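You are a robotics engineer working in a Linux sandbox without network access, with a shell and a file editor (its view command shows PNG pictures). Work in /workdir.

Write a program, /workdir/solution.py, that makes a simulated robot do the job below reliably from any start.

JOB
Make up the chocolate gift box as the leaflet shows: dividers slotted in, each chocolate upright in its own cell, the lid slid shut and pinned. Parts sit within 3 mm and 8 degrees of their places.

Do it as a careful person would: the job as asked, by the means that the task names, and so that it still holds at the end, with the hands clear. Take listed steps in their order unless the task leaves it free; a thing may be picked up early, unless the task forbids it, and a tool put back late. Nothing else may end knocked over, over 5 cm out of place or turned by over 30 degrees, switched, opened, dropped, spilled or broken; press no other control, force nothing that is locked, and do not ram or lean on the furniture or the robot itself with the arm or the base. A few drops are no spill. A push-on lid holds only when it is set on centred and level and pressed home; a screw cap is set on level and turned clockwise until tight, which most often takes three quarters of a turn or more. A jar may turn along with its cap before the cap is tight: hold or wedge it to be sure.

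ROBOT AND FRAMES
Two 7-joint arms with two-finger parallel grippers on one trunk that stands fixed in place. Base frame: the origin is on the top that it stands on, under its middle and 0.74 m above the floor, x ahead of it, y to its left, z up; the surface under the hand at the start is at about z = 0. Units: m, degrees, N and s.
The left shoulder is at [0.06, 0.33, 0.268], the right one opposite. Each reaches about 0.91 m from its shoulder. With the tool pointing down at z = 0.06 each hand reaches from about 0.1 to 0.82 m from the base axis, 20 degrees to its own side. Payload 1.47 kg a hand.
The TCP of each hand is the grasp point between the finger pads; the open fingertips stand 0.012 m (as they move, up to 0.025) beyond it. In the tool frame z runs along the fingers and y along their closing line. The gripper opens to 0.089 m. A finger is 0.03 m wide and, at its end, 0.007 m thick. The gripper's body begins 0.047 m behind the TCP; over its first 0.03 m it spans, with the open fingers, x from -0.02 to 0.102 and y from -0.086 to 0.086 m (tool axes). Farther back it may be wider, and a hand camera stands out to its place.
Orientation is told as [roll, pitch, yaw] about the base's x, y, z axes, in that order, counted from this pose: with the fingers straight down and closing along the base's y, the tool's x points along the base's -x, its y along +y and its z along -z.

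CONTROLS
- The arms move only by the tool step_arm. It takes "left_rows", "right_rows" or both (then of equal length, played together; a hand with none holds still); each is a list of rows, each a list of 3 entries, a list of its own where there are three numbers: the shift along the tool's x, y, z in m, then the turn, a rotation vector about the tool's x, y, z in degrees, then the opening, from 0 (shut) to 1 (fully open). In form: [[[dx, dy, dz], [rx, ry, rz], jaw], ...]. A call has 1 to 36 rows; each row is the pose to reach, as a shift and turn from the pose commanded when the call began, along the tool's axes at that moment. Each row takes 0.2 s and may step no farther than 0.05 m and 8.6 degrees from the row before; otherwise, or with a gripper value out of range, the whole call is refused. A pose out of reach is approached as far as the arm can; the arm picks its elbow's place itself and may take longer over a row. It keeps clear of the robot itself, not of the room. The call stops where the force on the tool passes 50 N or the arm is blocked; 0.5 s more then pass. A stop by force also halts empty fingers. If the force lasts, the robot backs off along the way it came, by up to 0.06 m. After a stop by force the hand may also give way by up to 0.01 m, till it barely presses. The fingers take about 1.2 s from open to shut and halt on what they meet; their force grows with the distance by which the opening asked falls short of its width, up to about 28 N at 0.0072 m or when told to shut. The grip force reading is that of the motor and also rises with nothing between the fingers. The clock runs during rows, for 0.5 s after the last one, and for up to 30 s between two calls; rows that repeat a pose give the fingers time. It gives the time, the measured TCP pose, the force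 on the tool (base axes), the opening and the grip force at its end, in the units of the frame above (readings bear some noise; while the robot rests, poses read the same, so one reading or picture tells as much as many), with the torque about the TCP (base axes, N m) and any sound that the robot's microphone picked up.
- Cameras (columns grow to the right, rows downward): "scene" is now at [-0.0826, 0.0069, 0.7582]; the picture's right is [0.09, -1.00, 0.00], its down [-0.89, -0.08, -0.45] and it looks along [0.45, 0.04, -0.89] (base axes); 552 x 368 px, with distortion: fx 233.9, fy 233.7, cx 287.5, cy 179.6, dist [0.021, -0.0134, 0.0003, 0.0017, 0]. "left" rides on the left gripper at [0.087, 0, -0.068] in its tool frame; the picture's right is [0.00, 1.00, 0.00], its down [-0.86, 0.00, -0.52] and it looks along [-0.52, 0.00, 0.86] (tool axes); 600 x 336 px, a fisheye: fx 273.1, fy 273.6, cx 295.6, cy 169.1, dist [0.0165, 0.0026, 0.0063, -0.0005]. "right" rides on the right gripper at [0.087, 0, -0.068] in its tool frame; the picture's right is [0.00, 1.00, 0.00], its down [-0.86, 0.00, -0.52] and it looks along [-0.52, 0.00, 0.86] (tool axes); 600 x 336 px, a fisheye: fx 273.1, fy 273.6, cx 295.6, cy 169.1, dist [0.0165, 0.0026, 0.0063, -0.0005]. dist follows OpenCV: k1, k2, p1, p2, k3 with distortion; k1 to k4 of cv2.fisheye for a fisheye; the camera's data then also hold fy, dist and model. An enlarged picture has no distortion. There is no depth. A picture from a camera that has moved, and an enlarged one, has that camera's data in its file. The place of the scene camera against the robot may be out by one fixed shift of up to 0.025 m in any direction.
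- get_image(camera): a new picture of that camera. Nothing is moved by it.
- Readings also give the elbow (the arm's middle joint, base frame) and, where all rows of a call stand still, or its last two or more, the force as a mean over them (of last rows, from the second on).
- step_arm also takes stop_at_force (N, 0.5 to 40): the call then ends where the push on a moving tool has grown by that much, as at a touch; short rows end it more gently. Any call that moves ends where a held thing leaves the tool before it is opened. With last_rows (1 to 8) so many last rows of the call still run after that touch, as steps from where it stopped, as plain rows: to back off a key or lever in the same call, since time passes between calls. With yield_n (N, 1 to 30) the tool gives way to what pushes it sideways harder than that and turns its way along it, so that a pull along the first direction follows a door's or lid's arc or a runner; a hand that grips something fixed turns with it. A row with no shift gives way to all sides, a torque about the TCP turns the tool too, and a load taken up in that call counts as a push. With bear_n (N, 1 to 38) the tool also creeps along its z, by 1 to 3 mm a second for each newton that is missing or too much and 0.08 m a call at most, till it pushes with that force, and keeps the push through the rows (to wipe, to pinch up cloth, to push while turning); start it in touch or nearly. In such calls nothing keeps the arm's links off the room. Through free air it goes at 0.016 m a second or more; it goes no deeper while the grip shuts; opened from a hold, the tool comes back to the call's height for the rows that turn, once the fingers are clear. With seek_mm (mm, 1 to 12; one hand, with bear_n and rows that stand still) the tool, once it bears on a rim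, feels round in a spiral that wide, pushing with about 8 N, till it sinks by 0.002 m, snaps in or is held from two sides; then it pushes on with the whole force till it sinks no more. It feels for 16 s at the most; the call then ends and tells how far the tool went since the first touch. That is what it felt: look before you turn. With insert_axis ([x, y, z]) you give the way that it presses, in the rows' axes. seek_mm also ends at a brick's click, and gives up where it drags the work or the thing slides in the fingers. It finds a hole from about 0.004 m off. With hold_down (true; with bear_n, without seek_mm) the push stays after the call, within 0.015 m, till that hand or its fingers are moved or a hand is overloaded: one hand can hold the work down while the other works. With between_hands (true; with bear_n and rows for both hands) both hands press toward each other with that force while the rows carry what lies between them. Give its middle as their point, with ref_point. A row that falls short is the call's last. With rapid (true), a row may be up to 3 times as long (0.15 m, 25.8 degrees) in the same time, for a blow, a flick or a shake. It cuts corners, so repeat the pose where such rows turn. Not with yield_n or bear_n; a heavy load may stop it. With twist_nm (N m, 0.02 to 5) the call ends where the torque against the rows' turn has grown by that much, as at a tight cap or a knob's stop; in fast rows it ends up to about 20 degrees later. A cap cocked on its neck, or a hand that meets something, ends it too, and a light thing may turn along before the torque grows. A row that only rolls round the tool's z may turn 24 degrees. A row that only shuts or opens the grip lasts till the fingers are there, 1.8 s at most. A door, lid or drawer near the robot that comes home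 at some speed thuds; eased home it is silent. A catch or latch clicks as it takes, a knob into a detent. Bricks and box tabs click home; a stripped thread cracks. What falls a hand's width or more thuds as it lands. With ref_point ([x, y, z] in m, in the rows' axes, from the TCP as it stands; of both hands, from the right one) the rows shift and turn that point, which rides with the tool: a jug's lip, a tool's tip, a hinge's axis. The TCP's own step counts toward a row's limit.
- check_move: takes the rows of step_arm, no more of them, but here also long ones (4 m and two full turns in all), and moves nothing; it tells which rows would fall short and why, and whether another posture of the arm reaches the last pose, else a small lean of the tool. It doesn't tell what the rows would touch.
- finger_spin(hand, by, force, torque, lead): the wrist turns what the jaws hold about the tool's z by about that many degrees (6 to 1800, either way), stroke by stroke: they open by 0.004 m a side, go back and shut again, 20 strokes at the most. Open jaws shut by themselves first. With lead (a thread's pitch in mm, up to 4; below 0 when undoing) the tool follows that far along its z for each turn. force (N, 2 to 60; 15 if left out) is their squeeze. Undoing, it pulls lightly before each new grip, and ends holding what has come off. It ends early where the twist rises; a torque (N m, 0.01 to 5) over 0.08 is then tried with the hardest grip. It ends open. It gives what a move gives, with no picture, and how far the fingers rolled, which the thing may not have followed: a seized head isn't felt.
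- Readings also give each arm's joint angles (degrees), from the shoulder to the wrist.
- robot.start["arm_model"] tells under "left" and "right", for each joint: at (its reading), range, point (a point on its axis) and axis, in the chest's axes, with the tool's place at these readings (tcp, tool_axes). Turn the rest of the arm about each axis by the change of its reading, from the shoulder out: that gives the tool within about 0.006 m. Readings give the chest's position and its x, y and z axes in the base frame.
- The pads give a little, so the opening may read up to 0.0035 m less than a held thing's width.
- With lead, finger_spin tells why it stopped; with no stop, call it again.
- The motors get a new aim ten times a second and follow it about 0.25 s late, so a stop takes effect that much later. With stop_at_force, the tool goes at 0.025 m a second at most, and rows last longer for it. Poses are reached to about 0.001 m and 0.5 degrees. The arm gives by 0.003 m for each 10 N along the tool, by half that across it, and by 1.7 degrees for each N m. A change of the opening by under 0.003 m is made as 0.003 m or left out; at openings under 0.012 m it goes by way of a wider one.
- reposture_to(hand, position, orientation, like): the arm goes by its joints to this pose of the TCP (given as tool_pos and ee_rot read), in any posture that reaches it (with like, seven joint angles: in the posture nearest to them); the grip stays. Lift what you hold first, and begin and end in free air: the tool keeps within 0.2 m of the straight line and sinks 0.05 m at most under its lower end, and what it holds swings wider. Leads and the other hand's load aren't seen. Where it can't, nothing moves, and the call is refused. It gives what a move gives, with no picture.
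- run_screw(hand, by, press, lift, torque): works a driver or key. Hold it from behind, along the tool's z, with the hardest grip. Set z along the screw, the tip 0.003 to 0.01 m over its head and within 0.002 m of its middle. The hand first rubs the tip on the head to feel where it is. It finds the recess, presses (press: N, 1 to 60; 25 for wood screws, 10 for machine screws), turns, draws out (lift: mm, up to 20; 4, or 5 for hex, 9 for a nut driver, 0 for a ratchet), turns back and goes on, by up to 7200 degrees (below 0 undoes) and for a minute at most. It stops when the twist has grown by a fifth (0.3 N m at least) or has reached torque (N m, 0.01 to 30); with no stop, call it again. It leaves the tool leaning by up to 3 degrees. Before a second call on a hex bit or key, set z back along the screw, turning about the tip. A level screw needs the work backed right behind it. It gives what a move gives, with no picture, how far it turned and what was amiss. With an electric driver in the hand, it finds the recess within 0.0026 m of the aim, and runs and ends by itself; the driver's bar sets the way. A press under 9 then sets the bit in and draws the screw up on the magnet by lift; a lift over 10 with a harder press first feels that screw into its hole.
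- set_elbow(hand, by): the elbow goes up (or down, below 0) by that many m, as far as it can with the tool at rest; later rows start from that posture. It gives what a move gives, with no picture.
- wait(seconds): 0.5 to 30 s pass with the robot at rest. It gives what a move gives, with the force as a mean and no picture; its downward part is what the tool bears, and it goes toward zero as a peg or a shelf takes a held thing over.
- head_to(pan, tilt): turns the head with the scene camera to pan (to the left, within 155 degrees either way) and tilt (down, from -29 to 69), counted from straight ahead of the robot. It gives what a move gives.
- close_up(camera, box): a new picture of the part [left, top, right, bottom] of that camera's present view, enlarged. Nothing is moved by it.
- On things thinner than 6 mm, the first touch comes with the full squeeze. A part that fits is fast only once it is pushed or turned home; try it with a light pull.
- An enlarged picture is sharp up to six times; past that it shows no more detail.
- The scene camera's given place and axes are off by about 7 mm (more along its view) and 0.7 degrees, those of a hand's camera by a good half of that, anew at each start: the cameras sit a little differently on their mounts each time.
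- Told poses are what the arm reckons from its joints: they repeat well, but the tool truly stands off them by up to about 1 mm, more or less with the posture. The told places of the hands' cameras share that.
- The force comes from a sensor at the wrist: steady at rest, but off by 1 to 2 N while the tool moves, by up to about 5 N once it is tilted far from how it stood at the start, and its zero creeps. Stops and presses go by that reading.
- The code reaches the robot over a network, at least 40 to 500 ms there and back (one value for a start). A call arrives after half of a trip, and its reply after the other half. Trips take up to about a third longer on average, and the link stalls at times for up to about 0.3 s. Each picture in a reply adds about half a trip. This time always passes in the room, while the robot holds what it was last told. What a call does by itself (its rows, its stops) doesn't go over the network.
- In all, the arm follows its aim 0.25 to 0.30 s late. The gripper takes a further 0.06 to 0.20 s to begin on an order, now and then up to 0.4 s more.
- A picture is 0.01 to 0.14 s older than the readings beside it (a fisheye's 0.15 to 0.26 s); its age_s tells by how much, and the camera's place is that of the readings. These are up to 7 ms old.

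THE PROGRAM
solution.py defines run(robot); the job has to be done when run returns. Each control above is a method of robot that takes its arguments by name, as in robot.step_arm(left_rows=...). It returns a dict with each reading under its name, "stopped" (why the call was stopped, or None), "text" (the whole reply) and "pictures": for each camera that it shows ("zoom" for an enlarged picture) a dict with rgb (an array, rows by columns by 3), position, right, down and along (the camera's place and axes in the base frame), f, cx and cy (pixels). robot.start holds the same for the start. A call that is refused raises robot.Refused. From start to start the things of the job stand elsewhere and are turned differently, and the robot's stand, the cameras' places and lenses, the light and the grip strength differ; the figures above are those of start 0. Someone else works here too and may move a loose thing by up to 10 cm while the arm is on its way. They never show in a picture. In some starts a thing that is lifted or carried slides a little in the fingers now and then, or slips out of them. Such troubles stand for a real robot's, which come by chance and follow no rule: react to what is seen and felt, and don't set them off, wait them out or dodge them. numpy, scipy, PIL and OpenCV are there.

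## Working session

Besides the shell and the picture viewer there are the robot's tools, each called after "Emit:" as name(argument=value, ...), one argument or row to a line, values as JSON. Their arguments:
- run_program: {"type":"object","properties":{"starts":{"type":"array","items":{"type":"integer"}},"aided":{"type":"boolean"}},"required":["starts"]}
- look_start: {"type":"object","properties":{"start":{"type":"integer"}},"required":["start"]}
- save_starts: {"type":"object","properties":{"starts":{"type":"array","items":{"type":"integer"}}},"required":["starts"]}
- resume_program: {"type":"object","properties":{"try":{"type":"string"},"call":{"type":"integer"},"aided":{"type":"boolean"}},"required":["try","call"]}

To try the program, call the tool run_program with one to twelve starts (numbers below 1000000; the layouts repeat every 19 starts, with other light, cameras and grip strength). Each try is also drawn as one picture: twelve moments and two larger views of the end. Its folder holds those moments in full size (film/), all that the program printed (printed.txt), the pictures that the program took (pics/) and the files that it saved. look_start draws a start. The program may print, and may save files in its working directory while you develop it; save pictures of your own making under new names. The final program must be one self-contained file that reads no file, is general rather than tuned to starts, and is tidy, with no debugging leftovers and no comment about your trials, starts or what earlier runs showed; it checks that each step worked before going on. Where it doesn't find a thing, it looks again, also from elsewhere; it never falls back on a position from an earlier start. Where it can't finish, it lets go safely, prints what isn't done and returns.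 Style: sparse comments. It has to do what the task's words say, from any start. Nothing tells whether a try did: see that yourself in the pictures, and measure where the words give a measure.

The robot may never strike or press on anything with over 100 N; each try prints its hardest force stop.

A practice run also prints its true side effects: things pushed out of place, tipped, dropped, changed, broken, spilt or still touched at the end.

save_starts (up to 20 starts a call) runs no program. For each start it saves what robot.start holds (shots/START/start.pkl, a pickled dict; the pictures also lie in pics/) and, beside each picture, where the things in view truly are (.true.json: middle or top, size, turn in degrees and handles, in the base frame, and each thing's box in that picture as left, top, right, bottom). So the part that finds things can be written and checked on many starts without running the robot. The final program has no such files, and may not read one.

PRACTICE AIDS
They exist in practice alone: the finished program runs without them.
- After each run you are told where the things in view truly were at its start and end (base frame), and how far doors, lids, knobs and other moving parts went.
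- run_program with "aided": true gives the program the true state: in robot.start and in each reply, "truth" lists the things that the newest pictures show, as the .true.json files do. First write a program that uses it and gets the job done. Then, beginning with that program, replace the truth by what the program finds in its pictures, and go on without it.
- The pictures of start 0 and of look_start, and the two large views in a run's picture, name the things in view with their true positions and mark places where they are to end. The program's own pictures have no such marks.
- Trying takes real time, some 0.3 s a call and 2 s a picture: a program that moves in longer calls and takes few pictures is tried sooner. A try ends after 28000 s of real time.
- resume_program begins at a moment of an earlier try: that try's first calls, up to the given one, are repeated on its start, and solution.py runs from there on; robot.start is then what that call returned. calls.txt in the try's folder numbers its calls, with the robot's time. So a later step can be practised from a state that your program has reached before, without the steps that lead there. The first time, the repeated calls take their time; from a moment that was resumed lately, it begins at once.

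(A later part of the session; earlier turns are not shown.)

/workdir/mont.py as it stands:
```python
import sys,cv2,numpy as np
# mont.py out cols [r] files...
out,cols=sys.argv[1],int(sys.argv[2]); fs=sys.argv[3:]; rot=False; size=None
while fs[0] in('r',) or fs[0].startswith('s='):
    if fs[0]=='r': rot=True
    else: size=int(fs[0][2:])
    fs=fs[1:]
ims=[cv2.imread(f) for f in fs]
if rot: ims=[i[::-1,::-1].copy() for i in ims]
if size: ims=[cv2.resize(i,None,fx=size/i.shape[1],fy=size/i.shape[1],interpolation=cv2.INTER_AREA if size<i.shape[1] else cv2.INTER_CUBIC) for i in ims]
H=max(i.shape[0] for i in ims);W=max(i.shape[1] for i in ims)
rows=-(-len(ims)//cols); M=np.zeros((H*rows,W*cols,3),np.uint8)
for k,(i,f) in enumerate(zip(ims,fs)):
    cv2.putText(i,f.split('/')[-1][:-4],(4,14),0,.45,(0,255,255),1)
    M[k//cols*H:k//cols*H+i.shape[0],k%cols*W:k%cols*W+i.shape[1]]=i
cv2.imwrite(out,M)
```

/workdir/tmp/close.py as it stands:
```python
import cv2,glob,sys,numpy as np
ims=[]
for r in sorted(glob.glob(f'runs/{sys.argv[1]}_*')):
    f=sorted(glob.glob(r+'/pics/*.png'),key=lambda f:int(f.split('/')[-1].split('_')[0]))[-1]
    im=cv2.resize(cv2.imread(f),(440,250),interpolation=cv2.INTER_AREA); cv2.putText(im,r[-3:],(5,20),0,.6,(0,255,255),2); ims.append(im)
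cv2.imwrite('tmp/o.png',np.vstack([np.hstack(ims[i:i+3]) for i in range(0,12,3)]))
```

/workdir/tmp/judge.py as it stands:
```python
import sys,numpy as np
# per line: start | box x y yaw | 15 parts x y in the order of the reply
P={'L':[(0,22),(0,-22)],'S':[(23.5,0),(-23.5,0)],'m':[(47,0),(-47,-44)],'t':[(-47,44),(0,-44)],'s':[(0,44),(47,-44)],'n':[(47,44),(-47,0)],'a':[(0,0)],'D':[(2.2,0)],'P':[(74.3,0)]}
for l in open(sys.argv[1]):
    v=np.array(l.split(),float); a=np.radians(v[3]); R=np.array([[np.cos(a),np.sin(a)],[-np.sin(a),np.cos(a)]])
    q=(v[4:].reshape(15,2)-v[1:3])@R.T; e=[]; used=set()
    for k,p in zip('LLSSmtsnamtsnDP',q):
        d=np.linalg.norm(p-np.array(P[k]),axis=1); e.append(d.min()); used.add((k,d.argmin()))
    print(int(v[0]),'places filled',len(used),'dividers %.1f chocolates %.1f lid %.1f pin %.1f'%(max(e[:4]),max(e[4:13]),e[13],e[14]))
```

Emit:
run_program(
  starts=[282,283,284,285,286,287,288,289,290,291,292,293],
)

```text
start 282: the program ran to its end; ended at 1255 s after 780 calls; force stops 0; side effects: none; picture: runs/044_start282/film.png
truly, at the start (base frame, m): wooden chocolate box middle [0.345, -0.033, 0.023], turned -87.0 degrees; long divider middle [0.242, -0.447, 0.019], turned -79.0 degrees; long divider middle [0.283, -0.439, 0.019], turned -79.0 degrees; short divider middle [0.324, -0.432, 0.019], turned -79.0 degrees; short divider middle [0.366, -0.424, 0.019], turned -79.0 degrees; moss chocolate middle [0.463, 0.121, 0.013], turned 37.0 degrees; toadstool chocolate middle [0.172, 0.201, 0.014], turned 157.0 degrees; stump chocolate middle [0.427, 0.316, 0.012], turned -62.0 degrees; snowdrop chocolate middle [0.255, 0.07, 0.011], turned 169.0 degrees; acorn chocolate middle [0.463,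 -0.11, 0.015], turned -71.0 degrees; moss chocolate middle [0.21, 0.03, 0.013], turned 119.0 degrees; toadstool chocolate middle [0.232, 0.308, 0.013], turned -123.0 degrees; stump chocolate middle [0.5, 0.259, 0.012], turned -68.0 degrees; snowdrop chocolate middle [0.392, 0.213, 0.011], turned 48.0 degrees; sliding lid middle [0.271, -0.234, 0.009], turned -89.0 degrees; toadstool lock pin middle [0.246, 0.347, 0.006], turned 42.0 degrees
truly, at the end (base frame, m): wooden chocolate box middle [0.346, -0.032, 0.023], turned -87.0 degrees; long divider middle [0.368, -0.031, 0.015], turned -87.0 degrees; long divider middle [0.324, -0.033, 0.015], turned -87.0 degrees; short divider middle [0.347, -0.055, 0.015], turned 3.0 degrees; short divider middle [0.344, -0.008, 0.015], turned 3.0 degrees; moss chocolate middle [0.3, 0.012, 0.018], turned 63.0 degrees; toadstool chocolate middle [0.387, 0.016, 0.019], turned -52.0 degrees; stump chocolate middle [0.389, -0.03, 0.017], turned -24.0 degrees; snowdrop chocolate middle [0.343, 0.014, 0.019], turned 89.0 degrees; acorn chocolate middle [0.346, -0.032, 0.02], turned -70.0 degrees; moss chocolate middle [0.348, -0.078, 0.018], turned 137.0 degrees; toadstool chocolate middle [0.302, -0.034, 0.019], turned -22.0 degrees; stump chocolate middle [0.304, -0.08, 0.017], turned -15.0 degrees; snowdrop chocolate middle [0.391, -0.076, 0.019], turned 127.0 degrees; sliding lid middle [0.346, -0.034, 0.046], turned -87.0 degrees; toadstool lock pin middle [0.35, -0.106, 0.051], turned -36.0 degrees
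The gift box is made up.

start 283: the program ran to its end; ended at 1380 s after 687 calls; force stops 0; side effects: none; picture: runs/044_start283/film.png
truly, at the start (base frame, m): wooden chocolate box middle [0.322, -0.025, 0.023], turned -68.0 degrees; long divider middle [0.285, -0.449, 0.019], turned -58.0 degrees; long divider middle [0.32, -0.427, 0.019], turned -58.0 degrees; short divider middle [0.356, -0.405, 0.019], turned -58.0 degrees; short divider middle [0.392, -0.382, 0.019], turned -58.0 degrees; moss chocolate middle [0.248, 0.165, 0.015], turned 15.0 degrees; toadstool chocolate middle [0.465, 0.207, 0.013], turned 87.0 degrees; stump chocolate middle [0.24, 0.114, 0.012], turned -4.0 degrees; snowdrop chocolate middle [0.473, 0.098, 0.014], turned 17.0 degrees; acorn chocolate middle [0.258, 0.344, 0.015], turned -77.0 degrees; moss chocolate middle [0.369, 0.185, 0.025], turned -127.0 degrees; toadstool chocolate middle [0.291, 0.409, 0.014], turned -125.0 degrees; stump chocolate middle [0.415, 0.34, 0.012], turned -70.0 degrees; snowdrop chocolate middle [0.483, 0.273, 0.014], turned 50.0 degrees; sliding lid middle [0.348, -0.223, 0.009], turned -90.0 degrees; toadstool lock pin middle [0.474, 0.043, 0.006], turned -37.0 degrees
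truly, at the end (base frame, m): wooden chocolate box middle [0.323, -0.025, 0.023], turned -69.0 degrees; long divider middle [0.344, -0.017, 0.015], turned 111.0 degrees; long divider middle [0.303, -0.033, 0.015], turned -69.0 degrees; short divider middle [0.331, -0.047, 0.015], turned 21.0 degrees; short divider middle [0.315, -0.003, 0.015], turned 21.0 degrees; moss chocolate middle [0.265, 0.002, 0.018], turned -32.0 degrees; toadstool chocolate middle [0.282, -0.042, 0.019], turned -172.0 degrees; stump chocolate middle [0.3, -0.085, 0.017], turned -69.0 degrees; snowdrop chocolate middle [0.381, -0.052, 0.019], turned -145.0 degrees; acorn chocolate middle [0.323, -0.026, 0.02], turned -136.0 degrees; moss chocolate middle [0.34, -0.069, 0.018], turned -90.0 degrees; toadstool chocolate middle [0.346, 0.035, 0.019], turned -79.0 degrees; stump chocolate middle [0.363, -0.009, 0.017], turned 175.0 degrees; snowdrop chocolate middle [0.306, 0.018, 0.019], turned 69.0 degrees; sliding lid middle [0.324, -0.027, 0.046], turned -69.0 degrees; toadstool lock pin middle [0.35, -0.094, 0.051], turned -111.0 degrees
The gift box is made up.

start 284: the program ran to its end; ended at 1367 s after 822 calls; force stops 0; side effects: none; picture: runs/044_start284/film.png
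truly, at the start (base frame, m): wooden chocolate box middle [0.298, -0.226, 0.023], turned -90.0 degrees; long divider middle [0.284, -0.661, 0.019], turned -64.0 degrees; long divider middle [0.322, -0.642, 0.019], turned -64.0 degrees; short divider middle [0.36, -0.624, 0.019], turned -64.0 degrees; short divider middle [0.397, -0.605, 0.019], turned -64.0 degrees; moss chocolate middle [0.34, 0.208, 0.013], turned 33.0 degrees; toadstool chocolate middle [0.184, -0.211, 0.014], turned 169.0 degrees; stump chocolate middle [0.263, -0.048, 0.024], turned -161.0 degrees; snowdrop chocolate middle [0.408, -0.203, 0.014], turned 136.0 degrees; acorn chocolate middle [0.203, -0.073, 0.027], turned 35.0 degrees; moss chocolate middle [0.213, 0.128, 0.013], turned -19.0 degrees; toadstool chocolate middle [0.404, 0.109, 0.014], turned 36.0 degrees; stump chocolate middle [0.41, 0.047, 0.012], turned 60.0 degrees; snowdrop chocolate middle [0.415, -0.309, 0.014], turned -11.0 degrees; sliding lid middle [0.262, -0.405, 0.009], turned -89.0 degrees; toadstool lock pin middle [0.153, 0.132, 0.006], turned -75.0 degrees
truly, at the end (base frame, m): wooden chocolate box middle [0.297, -0.225, 0.023], turned -90.0 degrees; long divider middle [0.319, -0.226, 0.015], turned -90.0 degrees; long divider middle [0.275, -0.225, 0.015], turned -90.0 degrees; short divider middle [0.297, -0.249, 0.015], turned 0.0 degrees; short divider middle [0.298, -0.202, 0.015], turned 0.0 degrees; moss chocolate middle [0.254, -0.179, 0.018], turned 7.0 degrees; toadstool chocolate middle [0.253, -0.225, 0.019], turned -140.0 degrees; stump chocolate middle [0.34, -0.226, 0.017], turned -115.0 degrees; snowdrop chocolate middle [0.297, -0.179, 0.019], turned 67.0 degrees; acorn chocolate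 middle [0.297, -0.226, 0.02], turned -66.0 degrees; moss chocolate middle [0.298, -0.272, 0.018], turned 22.0 degrees; toadstool chocolate middle [0.341, -0.179, 0.019], turned -72.0 degrees; stump chocolate middle [0.254, -0.271, 0.017], turned 144.0 degrees; snowdrop chocolate middle [0.34, -0.272, 0.019], turned 85.0 degrees; sliding lid middle [0.297, -0.227, 0.046], turned -90.0 degrees; toadstool lock pin middle [0.297, -0.3, 0.051], turned -60.0 degrees
Setback with the long divider: the long divider does not go into its slots.
The gift box is made up.

start 285: the program ran to its end; ended at 1063 s after 632 calls; force stops 0; side effects: none; picture: runs/044_start285/film.png
truly, at the start (base frame, m): wooden chocolate box middle [0.369, 0.066, 0.023], turned -88.0 degrees; long divider middle [0.277, -0.309, 0.019], turned -112.0 degrees; long divider middle [0.315, -0.325, 0.019], turned -112.0 degrees; short divider middle [0.354, -0.341, 0.019], turned -112.0 degrees; short divider middle [0.393, -0.357, 0.019], turned -112.0 degrees; moss chocolate middle [0.476, 0.228, 0.013], turned -78.0 degrees; toadstool chocolate middle [0.429, 0.286, 0.026], turned -76.0 degrees; stump chocolate middle [0.292, 0.454, 0.012], turned 117.0 degrees; snowdrop chocolate middle [0.225, 0.079, 0.014], turned -142.0 degrees; acorn chocolate middle [0.408, 0.434, 0.015], turned 129.0 degrees; moss chocolate middle [0.368, 0.498, 0.013], turned -100.0 degrees; toadstool chocolate middle [0.257, 0.186, 0.014], turned -157.0 degrees; stump chocolate middle [0.185, 0.134, 0.012], turned -9.0 degrees; snowdrop chocolate middle [0.212, -0.068, 0.014], turned 24.0 degrees; sliding lid middle [0.338, -0.13, 0.009], turned -96.0 degrees; toadstool lock pin middle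 [0.114, 0.201, 0.006], turned 9.0 degrees
truly, at the end (base frame, m): wooden chocolate box middle [0.37, 0.067, 0.023], turned -88.0 degrees; long divider middle [0.392, 0.067, 0.015], turned -88.0 degrees; long divider middle [0.348, 0.066, 0.015], turned -88.0 degrees; short divider middle [0.371, 0.043, 0.015], turned 2.0 degrees; short divider middle [0.37, 0.09, 0.015], turned 2.0 degrees; moss chocolate middle [0.326, 0.111, 0.018], turned 164.0 degrees; toadstool chocolate middle [0.327, 0.066, 0.019], turned -116.0 degrees; stump chocolate middle [0.328, 0.019, 0.017], turned -48.0 degrees; snowdrop chocolate middle [0.415, 0.022, 0.019], turned 61.0 degrees; acorn chocolate middle [0.371, 0.066, 0.02], turned 155.0 degrees; moss chocolate middle [0.372, 0.02, 0.018], turned -139.0 degrees; toadstool chocolate middle [0.413, 0.115, 0.019], turned -145.0 degrees; stump chocolate middle [0.413, 0.068, 0.017], turned -42.0 degrees; snowdrop chocolate middle [0.369, 0.113, 0.019], turned 6.0 degrees; sliding lid middle [0.371, 0.065, 0.046], turned -88.0 degrees; toadstool lock pin middle [0.372, -0.008, 0.051], turned 40.0 degrees
The gift box is made up.

start 286: the program ran to its end; ended at 1551 s after 852 calls; force stops 0; side effects: none; picture: runs/044_start286/film.png
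truly, at the start (base frame, m): wooden chocolate box middle [0.331, -0.038, 0.023], turned -93.0 degrees; long divider middle [0.35, -0.486, 0.019], turned -58.0 degrees; long divider middle [0.386, -0.463, 0.019], turned -58.0 degrees; short divider middle [0.421, -0.441, 0.019], turned -58.0 degrees; short divider middle [0.457, -0.418, 0.019], turned -58.0 degrees; moss chocolate middle [0.275, 0.324, 0.013], turned 101.0 degrees; toadstool chocolate middle [0.308, 0.391, 0.014], turned 125.0 degrees; stump chocolate middle [0.363, 0.409, 0.012], turned -64.0 degrees; snowdrop chocolate middle [0.475, 0.126, 0.014], turned -70.0 degrees; acorn chocolate middle [0.459, 0.034, 0.015], turned -160.0 degrees; moss chocolate middle [0.197, 0.209, 0.025], turned 172.0 degrees; toadstool chocolate middle [0.206, -0.042, 0.014], turned -178.0 degrees; stump chocolate middle [0.325, 0.1, 0.024], turned -149.0 degrees; snowdrop chocolate middle [0.148, 0.108, 0.011], turned 63.0 degrees; sliding lid middle [0.251, -0.25, 0.009], turned -82.0 degrees; toadstool lock pin middle [0.452, 0.184, 0.006], turned -147.0 degrees
truly, at the end (base frame, m): wooden chocolate box middle [0.334, -0.037, 0.023], turned -92.0 degrees; long divider middle [0.356, -0.038, 0.015], turned -92.0 degrees; long divider middle [0.312, -0.037, 0.015], turned -92.0 degrees; short divider middle [0.333, -0.061, 0.015], turned -2.0 degrees; short divider middle [0.335, -0.014, 0.015], turned -2.0 degrees; moss chocolate middle [0.332, -0.084, 0.018], turned -24.0 degrees; toadstool chocolate middle [0.379, 0.009, 0.019], turned 160.0 degrees; stump chocolate middle [0.289, -0.082, 0.017], turned -33.0 degrees; snowdrop chocolate middle [0.335, 0.009, 0.019], turned -24.0 degrees; acorn chocolate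 middle [0.334, -0.037, 0.02], turned -146.0 degrees; moss chocolate middle [0.293, 0.01, 0.018], turned 46.0 degrees; toadstool chocolate middle [0.291, -0.036, 0.019], turned 138.0 degrees; stump chocolate middle [0.378, -0.039, 0.017], turned 159.0 degrees; snowdrop chocolate middle [0.375, -0.085, 0.019], turned -21.0 degrees; sliding lid middle [0.334, -0.039, 0.046], turned -92.0 degrees; toadstool lock pin middle [0.331, -0.111, 0.051], turned -113.0 degrees
Setback with the long divider: the long divider does not go into its slots.
The gift box is made up.

start 287: the program ran to its end; ended at 1323 s after 813 calls; force stops 0; side effects: none; picture: runs/044_start287/film.png
truly, at the start (base frame, m): wooden chocolate box middle [0.289, -0.095, 0.023], turned -93.0 degrees; long divider middle [0.308, -0.494, 0.019], turned -96.0 degrees; long divider middle [0.35, -0.498, 0.019], turned -96.0 degrees; short divider middle [0.392, -0.503, 0.019], turned -96.0 degrees; short divider middle [0.434, -0.508, 0.019], turned -96.0 degrees; moss chocolate middle [0.203, 0.31, 0.013], turned -79.0 degrees; toadstool chocolate middle [0.204, 0.149, 0.026], turned -77.0 degrees; stump chocolate middle [0.191, 0.057, 0.012], turned 1.0 degrees; snowdrop chocolate middle [0.424, -0.112, 0.014], turned -131.0 degrees; acorn chocolate middle [0.296, 0.042, 0.018], turned 146.0 degrees; moss chocolate middle [0.33, 0.336, 0.013], turned 77.0 degrees; toadstool chocolate middle [0.293, 0.217, 0.026], turned -110.0 degrees; stump chocolate middle [0.383, 0.233, 0.013], turned 97.0 degrees; snowdrop chocolate middle [0.415, 0.082, 0.011], turned 99.0 degrees; sliding lid middle [0.322, -0.292, 0.009], turned -96.0 degrees; toadstool lock pin middle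 [0.469, 0.207, 0.006], turned 124.0 degrees
truly, at the end (base frame, m): wooden chocolate box middle [0.288, -0.094, 0.023], turned -93.0 degrees; long divider middle [0.311, -0.095, 0.015], turned -93.0 degrees; long divider middle [0.267, -0.093, 0.015], turned 87.0 degrees; short divider middle [0.287, -0.117, 0.015], turned -3.0 degrees; short divider middle [0.29, -0.07, 0.015], turned -3.0 degrees; moss chocolate middle [0.286, -0.14, 0.018], turned 138.0 degrees; toadstool chocolate middle [0.335, -0.049, 0.019], turned 15.0 degrees; stump chocolate middle [0.332, -0.097, 0.017], turned 88.0 degrees; snowdrop chocolate middle [0.291, -0.048, 0.019], turned 176.0 degrees; acorn chocolate middle [0.288, -0.094, 0.02], turned 95.0 degrees; moss chocolate middle [0.248, -0.045, 0.018], turned 34.0 degrees; toadstool chocolate middle [0.244, -0.09, 0.019], turned -157.0 degrees; stump chocolate middle [0.243, -0.138, 0.017], turned 15.0 degrees; snowdrop chocolate middle [0.329, -0.143, 0.019], turned 75.0 degrees; sliding lid middle [0.289, -0.096, 0.046], turned -93.0 degrees; toadstool lock pin middle [0.284, -0.168, 0.051], turned -133.0 degrees
Setback with the moss: the moss is not where it should be.
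The gift box is made up.

start 288: the program ran to its end; ended at 1100 s after 714 calls; force stops 0; side effects: none; picture: runs/044_start288/film.png
truly, at the start (base frame, m): wooden chocolate box middle [0.348, 0.058, 0.023], turned -93.0 degrees; long divider middle [0.334, -0.328, 0.019], turned -84.0 degrees; long divider middle [0.376, -0.324, 0.019], turned -84.0 degrees; short divider middle [0.417, -0.319, 0.019], turned -84.0 degrees; short divider middle [0.459, -0.315, 0.019], turned -84.0 degrees; moss chocolate middle [0.459, 0.245, 0.013], turned 46.0 degrees; toadstool chocolate middle [0.326, 0.334, 0.026], turned -143.0 degrees; stump chocolate middle [0.303, 0.213, 0.024], turned 161.0 degrees; snowdrop chocolate middle [0.456, 0.178, 0.014], turned -13.0 degrees; acorn chocolate middle [0.461, 0.084, 0.015], turned 84.0 degrees; moss chocolate middle [0.145, 0.262, 0.013], turned -113.0 degrees; toadstool chocolate middle [0.266, 0.432, 0.014], turned -133.0 degrees; stump chocolate middle [0.232, 0.386, 0.012], turned -179.0 degrees; snowdrop chocolate middle [0.225, 0.129, 0.014], turned 134.0 degrees; sliding lid middle [0.293, -0.131, 0.009], turned -84.0 degrees; toadstool lock pin middle [0.461, 0.309, 0.007], turned -9.0 degrees
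truly, at the end (base frame, m): wooden chocolate box middle [0.348, 0.059, 0.023], turned -93.0 degrees; long divider middle [0.37, 0.057, 0.015], turned -93.0 degrees; long divider middle [0.326, 0.06, 0.015], turned -93.0 degrees; short divider middle [0.347, 0.035, 0.015], turned -3.0 degrees; short divider middle [0.349, 0.082, 0.015], turned -2.0 degrees; moss chocolate middle [0.346, 0.012, 0.018], turned 20.0 degrees; toadstool chocolate middle [0.304, 0.061, 0.019], turned 104.0 degrees; stump chocolate middle [0.392, 0.056, 0.017], turned 96.0 degrees; snowdrop chocolate middle [0.35, 0.105, 0.019], turned -93.0 degrees; acorn chocolate middle [0.349, 0.059, 0.02], turned 60.0 degrees; moss chocolate middle [0.307, 0.107, 0.018], turned -156.0 degrees; toadstool chocolate middle [0.394, 0.102, 0.019], turned -128.0 degrees; stump chocolate middle [0.302, 0.014, 0.017], turned -158.0 degrees; snowdrop chocolate middle [0.389, 0.011, 0.019], turned 143.0 degrees; sliding lid middle [0.348, 0.056, 0.046], turned -93.0 degrees; toadstool lock pin middle [0.345, -0.016, 0.051], turned -103.0 degrees
The gift box is made up.

start 289: the program ran to its end; ended at 1727 s after 1027 calls; force stops 0; side effects: none; picture: runs/044_start289/film.png
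truly, at the start (base frame, m): wooden chocolate box middle [0.185, -0.104, 0.023], turned -88.0 degrees; long divider middle [0.116, -0.513, 0.019], turned -103.0 degrees; long divider middle [0.157, -0.522, 0.019], turned -103.0 degrees; short divider middle [0.198, -0.532, 0.019], turned -103.0 degrees; short divider middle [0.239, -0.541, 0.019], turned -103.0 degrees; moss chocolate middle [0.257, 0.198, 0.013], turned 136.0 degrees; toadstool chocolate middle [0.06, -0.08, 0.014], turned -132.0 degrees; stump chocolate middle [0.305, -0.023, 0.012], turned -11.0 degrees; snowdrop chocolate middle [0.32, 0.05, 0.011], turned -46.0 degrees; acorn chocolate middle [0.077, 0.046, 0.013], turned -85.0 degrees; moss chocolate middle [0.206, 0.153, 0.025], turned 111.0 degrees; toadstool chocolate middle [0.082, 0.095, 0.013], turned -83.0 degrees; stump chocolate middle [0.116, 0.237, 0.012], turned 151.0 degrees; snowdrop chocolate middle [0.068, -0.204, 0.014], turned 30.0 degrees; sliding lid middle [0.228, -0.306, 0.009], turned -89.0 degrees; toadstool lock pin middle [0.016, 0.189, 0.006], turned -143.0 degrees
truly, at the end (base frame, m): wooden chocolate box middle [0.205, -0.102, 0.023], turned -83.0 degrees; long divider middle [0.227, -0.099, 0.015], turned -83.0 degrees; long divider middle [0.183, -0.104, 0.015], turned 97.0 degrees; short divider middle [0.208, -0.125, 0.015], turned -173.0 degrees; short divider middle [0.202, -0.078, 0.015], turned 7.0 degrees; moss chocolate middle [0.211, -0.148, 0.018], turned 147.0 degrees; toadstool chocolate middle [0.242, -0.051, 0.019], turned -177.0 degrees; stump chocolate middle [0.248, -0.097, 0.017], turned -29.0 degrees; snowdrop chocolate middle [0.255, -0.143, 0.019], turned -118.0 degrees; acorn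 chocolate middle [0.205, -0.101, 0.02], turned -57.0 degrees; moss chocolate middle [0.156, -0.061, 0.018], turned -37.0 degrees; toadstool chocolate middle [0.161, -0.108, 0.019], turned -81.0 degrees; stump chocolate middle [0.168, -0.153, 0.017], turned 169.0 degrees; snowdrop chocolate middle [0.199, -0.055, 0.019], turned 160.0 degrees; sliding lid middle [0.205, -0.104, 0.046], turned -83.0 degrees; toadstool lock pin middle [0.213, -0.175, 0.051], turned -151.0 degrees
Setback with the snowdrop: the snowdrop slipped out of the fingers.
Setback with the stump: the stump is not where it should be.
The gift box is made up.

start 290: the program ran to its end; ended at 1124 s after 710 calls; force stops 0; side effects: none; picture: runs/044_start290/film.png
truly, at the start (base frame, m): wooden chocolate box middle [0.283, -0.075, 0.023], turned -85.0 degrees; long divider middle [0.364, -0.492, 0.019], turned -65.0 degrees; long divider middle [0.402, -0.474, 0.019], turned -65.0 degrees; short divider middle [0.44, -0.457, 0.019], turned -65.0 degrees; short divider middle [0.478, -0.439, 0.019], turned -65.0 degrees; moss chocolate middle [0.399, 0.242, 0.013], turned -108.0 degrees; toadstool chocolate middle [0.41, 0.18, 0.014], turned -115.0 degrees; stump chocolate middle [0.187, 0.19, 0.012], turned -107.0 degrees; snowdrop chocolate middle [0.403, 0.019, 0.011], turned 48.0 degrees; acorn chocolate middle [0.157, -0.028, 0.015], turned 146.0 degrees; moss chocolate middle [0.355, 0.191, 0.025], turned -36.0 degrees; toadstool chocolate middle [0.347, 0.364, 0.014], turned -169.0 degrees; stump chocolate middle [0.407, -0.172, 0.012], turned 124.0 degrees; snowdrop chocolate middle [0.151, -0.186, 0.014], turned -172.0 degrees; sliding lid middle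 [0.295, -0.26, 0.009], turned -93.0 degrees; toadstool lock pin middle [0.117, 0.223, 0.006], turned -79.0 degrees
truly, at the end (base frame, m): wooden chocolate box middle [0.283, -0.075, 0.023], turned -85.0 degrees; long divider middle [0.305, -0.073, 0.015], turned -85.0 degrees; long divider middle [0.261, -0.077, 0.015], turned -85.0 degrees; short divider middle [0.285, -0.098, 0.015], turned 5.0 degrees; short divider middle [0.281, -0.052, 0.015], turned 5.0 degrees; moss chocolate middle [0.287, -0.122, 0.018], turned -89.0 degrees; toadstool chocolate middle [0.24, -0.079, 0.019], turned -113.0 degrees; stump chocolate middle [0.244, -0.126, 0.017], turned -31.0 degrees; snowdrop chocolate middle [0.33, -0.117, 0.019], turned 97.0 degrees; acorn chocolate middle [0.283, -0.075, 0.02], turned 127.0 degrees; moss chocolate middle [0.236, -0.033, 0.018], turned -50.0 degrees; toadstool chocolate middle [0.322, -0.026, 0.019], turned 52.0 degrees; stump chocolate middle [0.326, -0.072, 0.017], turned 170.0 degrees; snowdrop chocolate middle [0.278, -0.029, 0.019], turned 42.0 degrees; sliding lid middle [0.284, -0.077, 0.046], turned -85.0 degrees; toadstool lock pin middle [0.29, -0.149, 0.051], turned -107.0 degrees
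The gift box is made up.

start 291: the program ran to its end; ended at 1035 s after 638 calls; force stops 0; side effects: none; picture: runs/044_start291/film.png
truly, at the start (base frame, m): wooden chocolate box middle [0.365, -0.026, 0.023], turned -94.0 degrees; long divider middle [0.188, -0.44, 0.019], turned -62.0 degrees; long divider middle [0.225, -0.42, 0.019], turned -62.0 degrees; short divider middle [0.262, -0.4, 0.019], turned -62.0 degrees; short divider middle [0.299, -0.38, 0.019], turned -62.0 degrees; moss chocolate middle [0.404, 0.331, 0.013], turned 59.0 degrees; toadstool chocolate middle [0.245, 0.22, 0.014], turned 90.0 degrees; stump chocolate middle [0.235, 0.029, 0.012], turned 115.0 degrees; snowdrop chocolate middle [0.361, 0.235, 0.026], turned -6.0 degrees; acorn chocolate middle [0.308, 0.242, 0.027], turned 119.0 degrees; moss chocolate middle [0.245, 0.102, 0.013], turned 1.0 degrees; toadstool chocolate middle [0.461, 0.1, 0.014], turned -175.0 degrees; stump chocolate middle [0.38, 0.409, 0.012], turned 33.0 degrees; snowdrop chocolate middle [0.473, 0.266, 0.014], turned 150.0 degrees; sliding lid middle [0.243, -0.205, 0.009], turned -89.0 degrees; toadstool lock pin middle [0.302, 0.387, 0.006], turned 107.0 degrees
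truly, at the end (base frame, m): wooden chocolate box middle [0.365, -0.025, 0.023], turned -94.0 degrees; long divider middle [0.387, -0.027, 0.015], turned -93.0 degrees; long divider middle [0.343, -0.024, 0.015], turned -94.0 degrees; short divider middle [0.363, -0.049, 0.015], turned -4.0 degrees; short divider middle [0.366, -0.001, 0.015], turned -4.0 degrees; moss chocolate middle [0.325, 0.023, 0.018], turned 15.0 degrees; toadstool chocolate middle [0.411, 0.018, 0.019], turned 131.0 degrees; stump chocolate middle [0.408, -0.028, 0.017], turned 76.0 degrees; snowdrop chocolate middle [0.368, 0.021, 0.019], turned -52.0 degrees; acorn chocolate middle [0.365, -0.026, 0.02], turned 38.0 degrees; moss chocolate middle [0.363, -0.072, 0.018], turned 66.0 degrees; toadstool chocolate middle [0.321, -0.023, 0.019], turned -173.0 degrees; stump chocolate middle [0.319, -0.069, 0.017], turned 69.0 degrees; snowdrop chocolate middle [0.406, -0.075, 0.019], turned -70.0 degrees; sliding lid middle [0.365, -0.027, 0.046], turned -93.0 degrees; toadstool lock pin middle [0.361, -0.099, 0.051], turned -60.0 degrees
The gift box is made up.

start 292: the program ran to its end; ended at 1537 s after 903 calls; force stops 0; side effects: none; picture: runs/044_start292/film.png
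truly, at the start (base frame, m): wooden chocolate box middle [0.368, -0.041, 0.023], turned -91.0 degrees; long divider middle [0.313, -0.453, 0.019], turned -79.0 degrees; long divider middle [0.354, -0.445, 0.019], turned -79.0 degrees; short divider middle [0.396, -0.437, 0.019], turned -79.0 degrees; short divider middle [0.437, -0.429, 0.019], turned -79.0 degrees; moss chocolate middle [0.24, 0.119, 0.013], turned 167.0 degrees; toadstool chocolate middle [0.463, 0.243, 0.014], turned -46.0 degrees; stump chocolate middle [0.199, 0.276, 0.012], turned 124.0 degrees; snowdrop chocolate middle [0.425, 0.292, 0.014], turned -7.0 degrees; acorn chocolate middle [0.218, 0.025, 0.015], turned 149.0 degrees; moss chocolate middle [0.445, 0.346, 0.013], turned -162.0 degrees; toadstool chocolate middle [0.384, 0.397, 0.014], turned 41.0 degrees; stump chocolate middle [0.253, 0.361, 0.012], turned -110.0 degrees; snowdrop chocolate middle [0.47, 0.075, 0.014], turned 155.0 degrees; sliding lid middle [0.394, -0.241, 0.009], turned -68.0 degrees; toadstool lock pin middle [0.357, 0.301, 0.006], turned 76.0 degrees
truly, at the end (base frame, m): wooden chocolate box middle [0.366, -0.041, 0.023], turned -91.0 degrees; long divider middle [0.388, -0.041, 0.015], turned -91.0 degrees; long divider middle [0.344, -0.04, 0.015], turned -91.0 degrees; short divider middle [0.366, -0.065, 0.015], turned -1.0 degrees; short divider middle [0.366, -0.017, 0.015], turned -1.0 degrees; moss chocolate middle [0.322, 0.006, 0.018], turned -37.0 degrees; toadstool chocolate middle [0.322, -0.04, 0.019], turned -58.0 degrees; stump chocolate middle [0.321, -0.086, 0.017], turned -19.0 degrees; snowdrop chocolate middle [0.366, 0.005, 0.019], turned 2.0 degrees; acorn chocolate middle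 [0.367, -0.041, 0.02], turned -168.0 degrees; moss chocolate middle [0.366, -0.087, 0.018], turned -167.0 degrees; toadstool chocolate middle [0.409, 0.005, 0.019], turned -110.0 degrees; stump chocolate middle [0.409, -0.042, 0.017], turned 57.0 degrees; snowdrop chocolate middle [0.409, -0.089, 0.019], turned -11.0 degrees; sliding lid middle [0.366, -0.043, 0.046], turned -91.0 degrees; toadstool lock pin middle [0.365, -0.115, 0.051], turned -59.0 degrees
Setback with the long divider: the long divider slipped out of the fingers.
Setback with the acorn: the fingers missed the acorn.
Setback with the stump: the stump slipped out of the fingers.
Setback with the pin: the fingers met something beside the pin.
The gift box is made up.

start 293: the program ran to its end; ended at 1462 s after 882 calls; force stops 0; side effects: none; picture: runs/044_start293/film.png
truly, at the start (base frame, m): wooden chocolate box middle [0.373, -0.045, 0.023], turned -90.0 degrees; long divider middle [0.186, -0.418, 0.019], turned -76.0 degrees; long divider middle [0.226, -0.408, 0.019], turned -76.0 degrees; short divider middle [0.267, -0.398, 0.019], turned -76.0 degrees; short divider middle [0.308, -0.387, 0.019], turned -76.0 degrees; moss chocolate middle [0.309, 0.131, 0.025], turned -132.0 degrees; toadstool chocolate middle [0.476, 0.168, 0.014], turned 121.0 degrees; stump chocolate middle [0.357, 0.402, 0.012], turned -97.0 degrees; snowdrop chocolate middle [0.474, 0.083, 0.014], turned -68.0 degrees; acorn chocolate middle [0.205, -0.063, 0.015], turned -93.0 degrees; moss chocolate middle [0.322, 0.219, 0.025], turned 179.0 degrees; toadstool chocolate middle [0.279, 0.35, 0.014], turned -63.0 degrees; stump chocolate middle [0.468, 0.296, 0.012], turned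 -15.0 degrees; snowdrop chocolate middle [0.238, 0.25, 0.014], turned -20.0 degrees; sliding lid middle [0.335, -0.225, 0.009], turned -90.0 degrees; toadstool lock pin middle [0.4, 0.374, 0.03], turned -16.0 degrees
truly, at the end (base frame, m): wooden chocolate box middle [0.377, -0.013, 0.023], turned -95.0 degrees; long divider middle [0.399, -0.015, 0.015], turned -95.0 degrees; long divider middle [0.355, -0.011, 0.015], turned -95.0 degrees; short divider middle [0.375, -0.037, 0.015], turned -5.0 degrees; short divider middle [0.379, 0.011, 0.015], turned -5.0 degrees; moss chocolate middle [0.373, -0.06, 0.018], turned -81.0 degrees; toadstool chocolate middle [0.334, -0.01, 0.019], turned 55.0 degrees; stump chocolate middle [0.419, -0.018, 0.017], turned 148.0 degrees; snowdrop chocolate middle [0.416, -0.063, 0.019], turned 103.0 degrees; acorn chocolate middle [0.377, -0.012, 0.02], turned 157.0 degrees; moss chocolate middle [0.338, 0.037, 0.018], turned -25.0 degrees; toadstool chocolate middle [0.424, 0.03, 0.019], turned -123.0 degrees; stump chocolate middle [0.329, -0.055, 0.017], turned 30.0 degrees; snowdrop chocolate middle [0.381, 0.034, 0.019], turned -113.0 degrees; sliding lid middle [0.377, -0.015, 0.046], turned -95.0 degrees; toadstool lock pin middle [0.371, -0.086, 0.051], turned 12.0 degrees
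Setback with the acorn: the acorn is not where it should be.
Setback with the toadstool: the toadstool slipped out of the fingers.
Setback with the lid: the lid sticks in its grooves.
Setback with the pin: the pin does not go into its hole.
The gift box is made up.
```

```bash
cd /workdir && cat > tmp/r44.txt <<'E'
282 346 -32 -87 368 -31 324 -33 347 -55 344 -8 300 12 387 16 389 -30 343 14 346 -32 348 -78 302 -34 304 -80 391 -76 346 -34 350 -106
283 323 -25 -69 344 -17 303 -33 331 -47 315 -3 265 2 282 -42 300 -85 381 -52 323 -26 340 -69 346 35 363 -9 306 18 324 -27 350 -94
284 297 -225 -90 319 -226 275 -225 297 -249 298 -202 254 -179 253 -225 340 -226 297 -179 297 -226 298 -272 341 -179 254 -271 340 -272 297 -227 297 -300
285 370 67 -88 392 67 348 66 371 43 370 90 326 111 327 66 328 19 415 22 371 66 372 20 413 115 413 68 369 113 371 65 372 -8
286 334 -37 -92 356 -38 312 -37 333 -61 335 -14 332 -84 379 9 289 -82 335 9 334 -37 293 10 291 -36 378 -39 375 -85 334 -39 331 -111
287 288 -94 -93 311 -95 267 -93 287 -117 290 -70 286 -140 335 -49 332 -97 291 -48 288 -94 248 -45 244 -90 243 -138 329 -143 289 -96 284 -168
288 348 59 -93 370 57 326 60 347 35 349 82 346 12 304 61 392 56 350 105 349 59 307 107 394 102 302 14 389 11 348 56 345 -16
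289 205 -102 -83 227 -99 183 -104 208 -125 202 -78 211 -148 242 -51 248 -97 255 -143 205 -101 156 -61 161 -108 168 -153 199 -55 205 -104 213 -175
290 283 -75 -85 305 -73 261 -77 285 -98 281 -52 287 -122 240 -79 244 -126 330 -117 283 -75 236 -33 322 -26 326 -72 278 -29 284 -77 290 -149
291 365 -25 -94 387 -27 343 -24 363 -49 366 -1 325 23 411 18 408 -28 368 21 365 -26 363 -72 321 -23 319 -69 406 -75 365 -27 361 -99
292 366 -41 -91 388 -41 344 -40 366 -65 366 -17 322 6 322 -40 321 -86 366 5 367 -41 366 -87 409 5 409 -42 409 -89 366 -43 365 -115
293 377 -13 -95 399 -15 355 -11 375 -37 379 11 373 -60 334 -10 419 -18 416 -63 377 -12 338 37 424 30 329 -55 381 34 377 -15 371 -86
E
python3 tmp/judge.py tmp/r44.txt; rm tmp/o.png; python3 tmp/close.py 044
```

```text
282 places filled 15 dividers 0.9 chocolates 1.5 lid 0.2 pin 0.2
283 places filled 15 dividers 0.6 chocolates 1.3 lid 0.2 pin 0.5
284 places filled 15 dividers 1.1 chocolates 1.4 lid 0.2 pin 0.7
285 places filled 15 dividers 1.0 chocolates 2.2 lid 0.9 pin 1.0
286 places filled 15 dividers 0.8 chocolates 2.0 lid 0.2 pin 0.5
287 places filled 15 dividers 1.0 chocolates 1.7 lid 1.1 pin 0.2
288 places filled 15 dividers 0.8 chocolates 1.7 lid 0.8 pin 1.2
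289 places filled 15 dividers 0.7 chocolates 1.4 lid 0.3 pin 1.3
290 places filled 15 dividers 0.4 chocolates 1.8 lid 0.8 pin 0.5
291 places filled 15 dividers 0.8 chocolates 2.0 lid 0.2 pin 1.2
292 places filled 15 dividers 0.6 chocolates 1.8 lid 0.2 pin 0.4
293 places filled 15 dividers 0.6 chocolates 2.2 lid 0.3 pin 1.1
```

View /workdir/tmp/o.png

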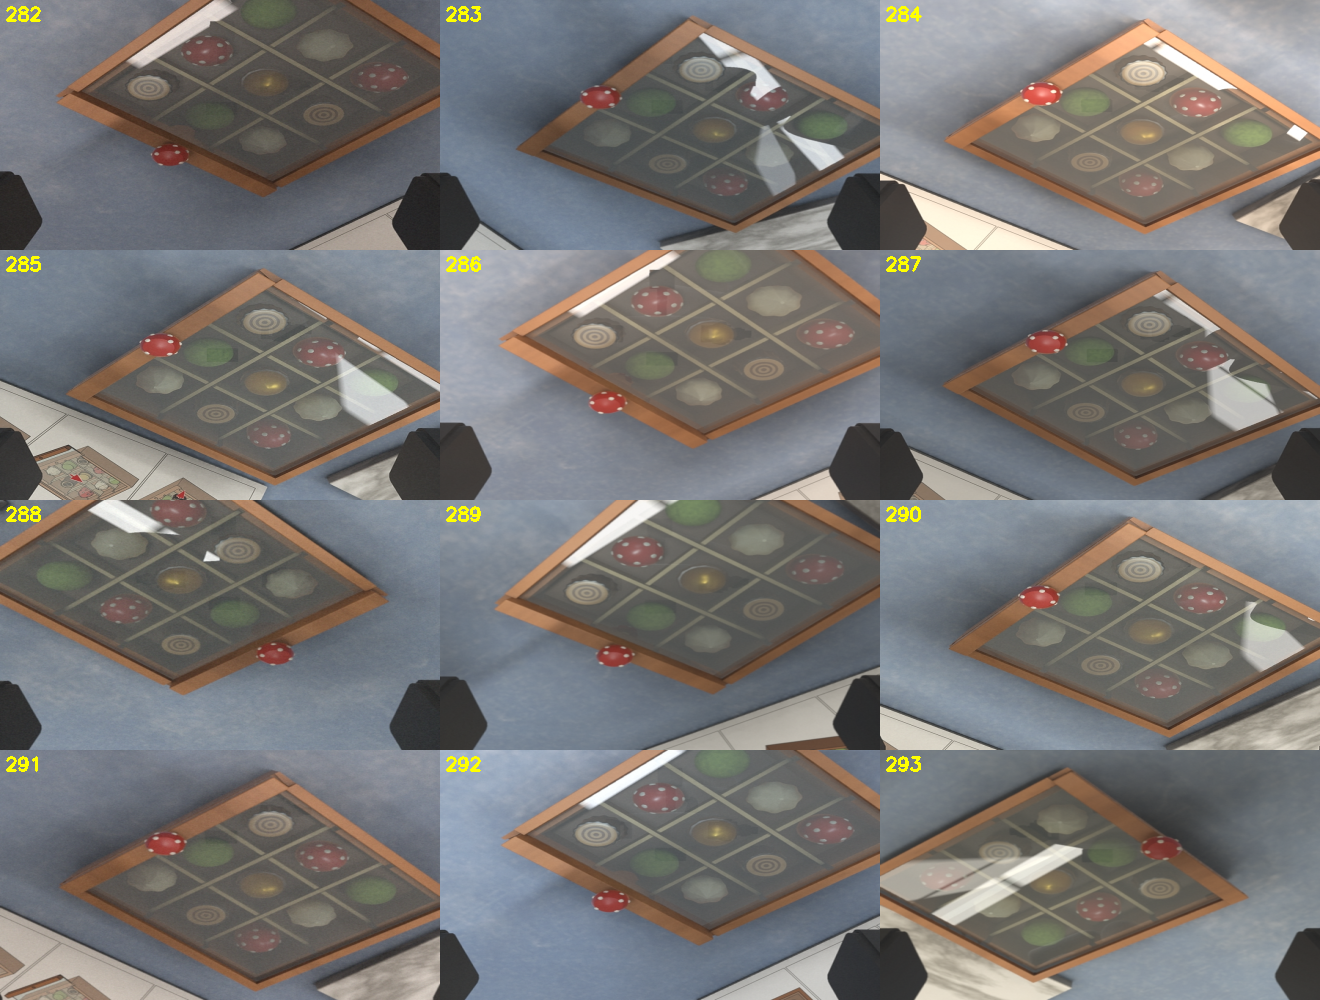

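```bash
cd /workdir && cmp solution.py tmp/final_044.py && echo same && wc -l solution.py && python3 tmp/lint.py; ls -d */044_start293 2>/dev/null; ls | head -50; cat pt.py | head -40
```

```text
same
2329 solution.py
unused local seat_divider {'place'}
unused local slide_lid {'kind'}
unused local set_pin {'kind'}
unused local cost {'side'}
unused attrs set()
undefined set()
longest 130 0
runs/044_start293
__pycache__
build.sh
choc.py
clean.py
dev.py
ed.py
lg.sh
lib.py
m1.py
m2.py
m3.py
m4.py
m5.py
m6.py
m7.py
m8.py
m9.py
mont.py
off.py
pics
pt.py
runs
sb.sh
sheet.py
shots
solution.py
src
st.py
start0
subs.py
tl.sh
tmp
truth.py
vt.py
vw.py
# pt.py rundir t1 t2 cols size -> tmp/o.png : the program's pictures between two robot times
import sys,glob,os
d='runs/'+sys.argv[1]; t1,t2=map(float,sys.argv[2:4])
ts=[float(l.split()[1]) for l in open(d+'/calls.txt') if 'close_up' in l]
fs=sorted(glob.glob(d+'/pics/*_zoom.png'),key=lambda f:int(f.split('/')[-1].split('_')[0]))
print(len(ts),len(fs))
sel=[f for t,f in zip(ts,fs) if t1<t<t2]; print([(f.split('/')[-1][:-9],t) for t,f in zip(ts,fs) if t1<t<t2])
os.system(f'python3 mont.py tmp/o.png {sys.argv[4]} s={sys.argv[5]} '+' '.join(sel))
```

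```bash
cd /workdir && d=$(find . -maxdepth 3 -type d -name '044_start293' | head -1); echo $d; cat $d/printed.txt; echo; tail -120 $d/calls.txt | cut -c1-200
```

```text
./runs/044_start293
Setback with the acorn: the acorn is not where it should be.
Setback with the toadstool: the toadstool slipped out of the fingers.
Setback with the lid: the lid sticks in its grooves.
Setback with the pin: the pin does not go into its hole.
The gift box is made up.

762 1257.5 s step_arm
763 1259.3 s step_arm
764 1261.1 s reposture_to
765 1262.2 s wait
766 1262.2 s close_up
767 1265.2 s reposture_to
768 1266.3 s wait
769 1266.4 s close_up
770 1272.0 s reposture_to
771 1274.7 s reposture_to
772 1276.1 s reposture_to
773 1277.2 s wait
774 1277.3 s close_up
775 1280.6 s reposture_to
776 1281.7 s wait
777 1281.8 s close_up
778 1284.3 s step_arm
779 1286.4 s reposture_to
780 1286.5 s check_move
781 1287.6 s wait
782 1287.7 s close_up
783 1289.6 s step_arm
784 1292.4 s step_arm
785 1294.2 s step_arm
786 1295.7 s step_arm
787 1297.8 s reposture_to
788 1297.9 s check_move
789 1300.8 s reposture_to
790 1301.9 s wait
791 1302.0 s close_up
792 1304.7 s reposture_to
793 1305.8 s wait
794 1305.9 s close_up
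795 1307.6 s step_arm
796 1309.4 s step_arm
797 1310.4 s step_arm
798 1311.2 s step_arm
799 1312.9 s step_arm
800 1314.0 s step_arm
801 1314.8 s step_arm
802 1316.5 s step_arm
803 1317.4 s step_arm
804 1321.3 s reposture_to
805 1321.4 s check_move
806 1322.4 s step_arm
807 1325.0 s step_arm
808 1326.7 s step_arm
809 1328.1 s step_arm
810 1330.4 s reposture_to
811 1332.6 s reposture_to
812 1334.9 s reposture_to
813 1336.0 s wait
814 1336.1 s close_up
815 1338.5 s reposture_to
816 1339.6 s wait
817 1339.7 s close_up
818 1343.1 s reposture_to
819 1344.7 s step_arm
820 1347.6 s reposture_to
821 1348.7 s wait
822 1348.8 s close_up
823 1351.1 s reposture_to
824 1352.1 s wait
825 1352.2 s close_up
826 1353.9 s reposture_to
827 1355.0 s wait
828 1355.1 s close_up
829 1364.4 s reposture_to
830 1366.7 s reposture_to
831 1370.3 s reposture_to
832 1371.4 s wait
833 1371.5 s close_up
834 1377.7 s reposture_to
835 1380.9 s reposture_to
836 1384.1 s reposture_to
837 1385.2 s wait
838 1385.3 s close_up
839 1390.2 s reposture_to
840 1391.2 s wait
841 1391.3 s close_up
842 1398.7 s reposture_to
843 1400.8 s reposture_to
844 1403.3 s reposture_to
845 1404.4 s wait
846 1404.5 s close_up
847 1406.6 s reposture_to
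848 1407.7 s wait
849 1407.8 s close_up
850 1410.5 s step_arm
851 1414.7 s reposture_to
852 1414.8 s check_move
853 1415.8 s wait
854 1415.9 s close_up
855 1417.1 s step_arm
856 1419.7 s step_arm
857 1421.8 s step_arm
858 1423.2 s step_arm
859 1426.0 s reposture_to
860 1428.6 s reposture_to
861 1428.7 s check_move
862 1431.4 s reposture_to
863 1434.0 s reposture_to
864 1435.1 s wait
865 1435.2 s close_up
866 1437.3 s reposture_to
867 1440.2 s reposture_to
868 1441.3 s wait
869 1441.4 s close_up
870 1442.8 s step_arm
871 1445.5 s step_arm
872 1447.1 s step_arm
873 1448.5 s step_arm
874 1450.4 s step_arm
875 1451.9 s reposture_to
876 1453.0 s wait
877 1453.1 s close_up
878 1456.0 s reposture_to
879 1457.1 s wait
880 1457.2 s close_up
881 1461.8 s reposture_to
```

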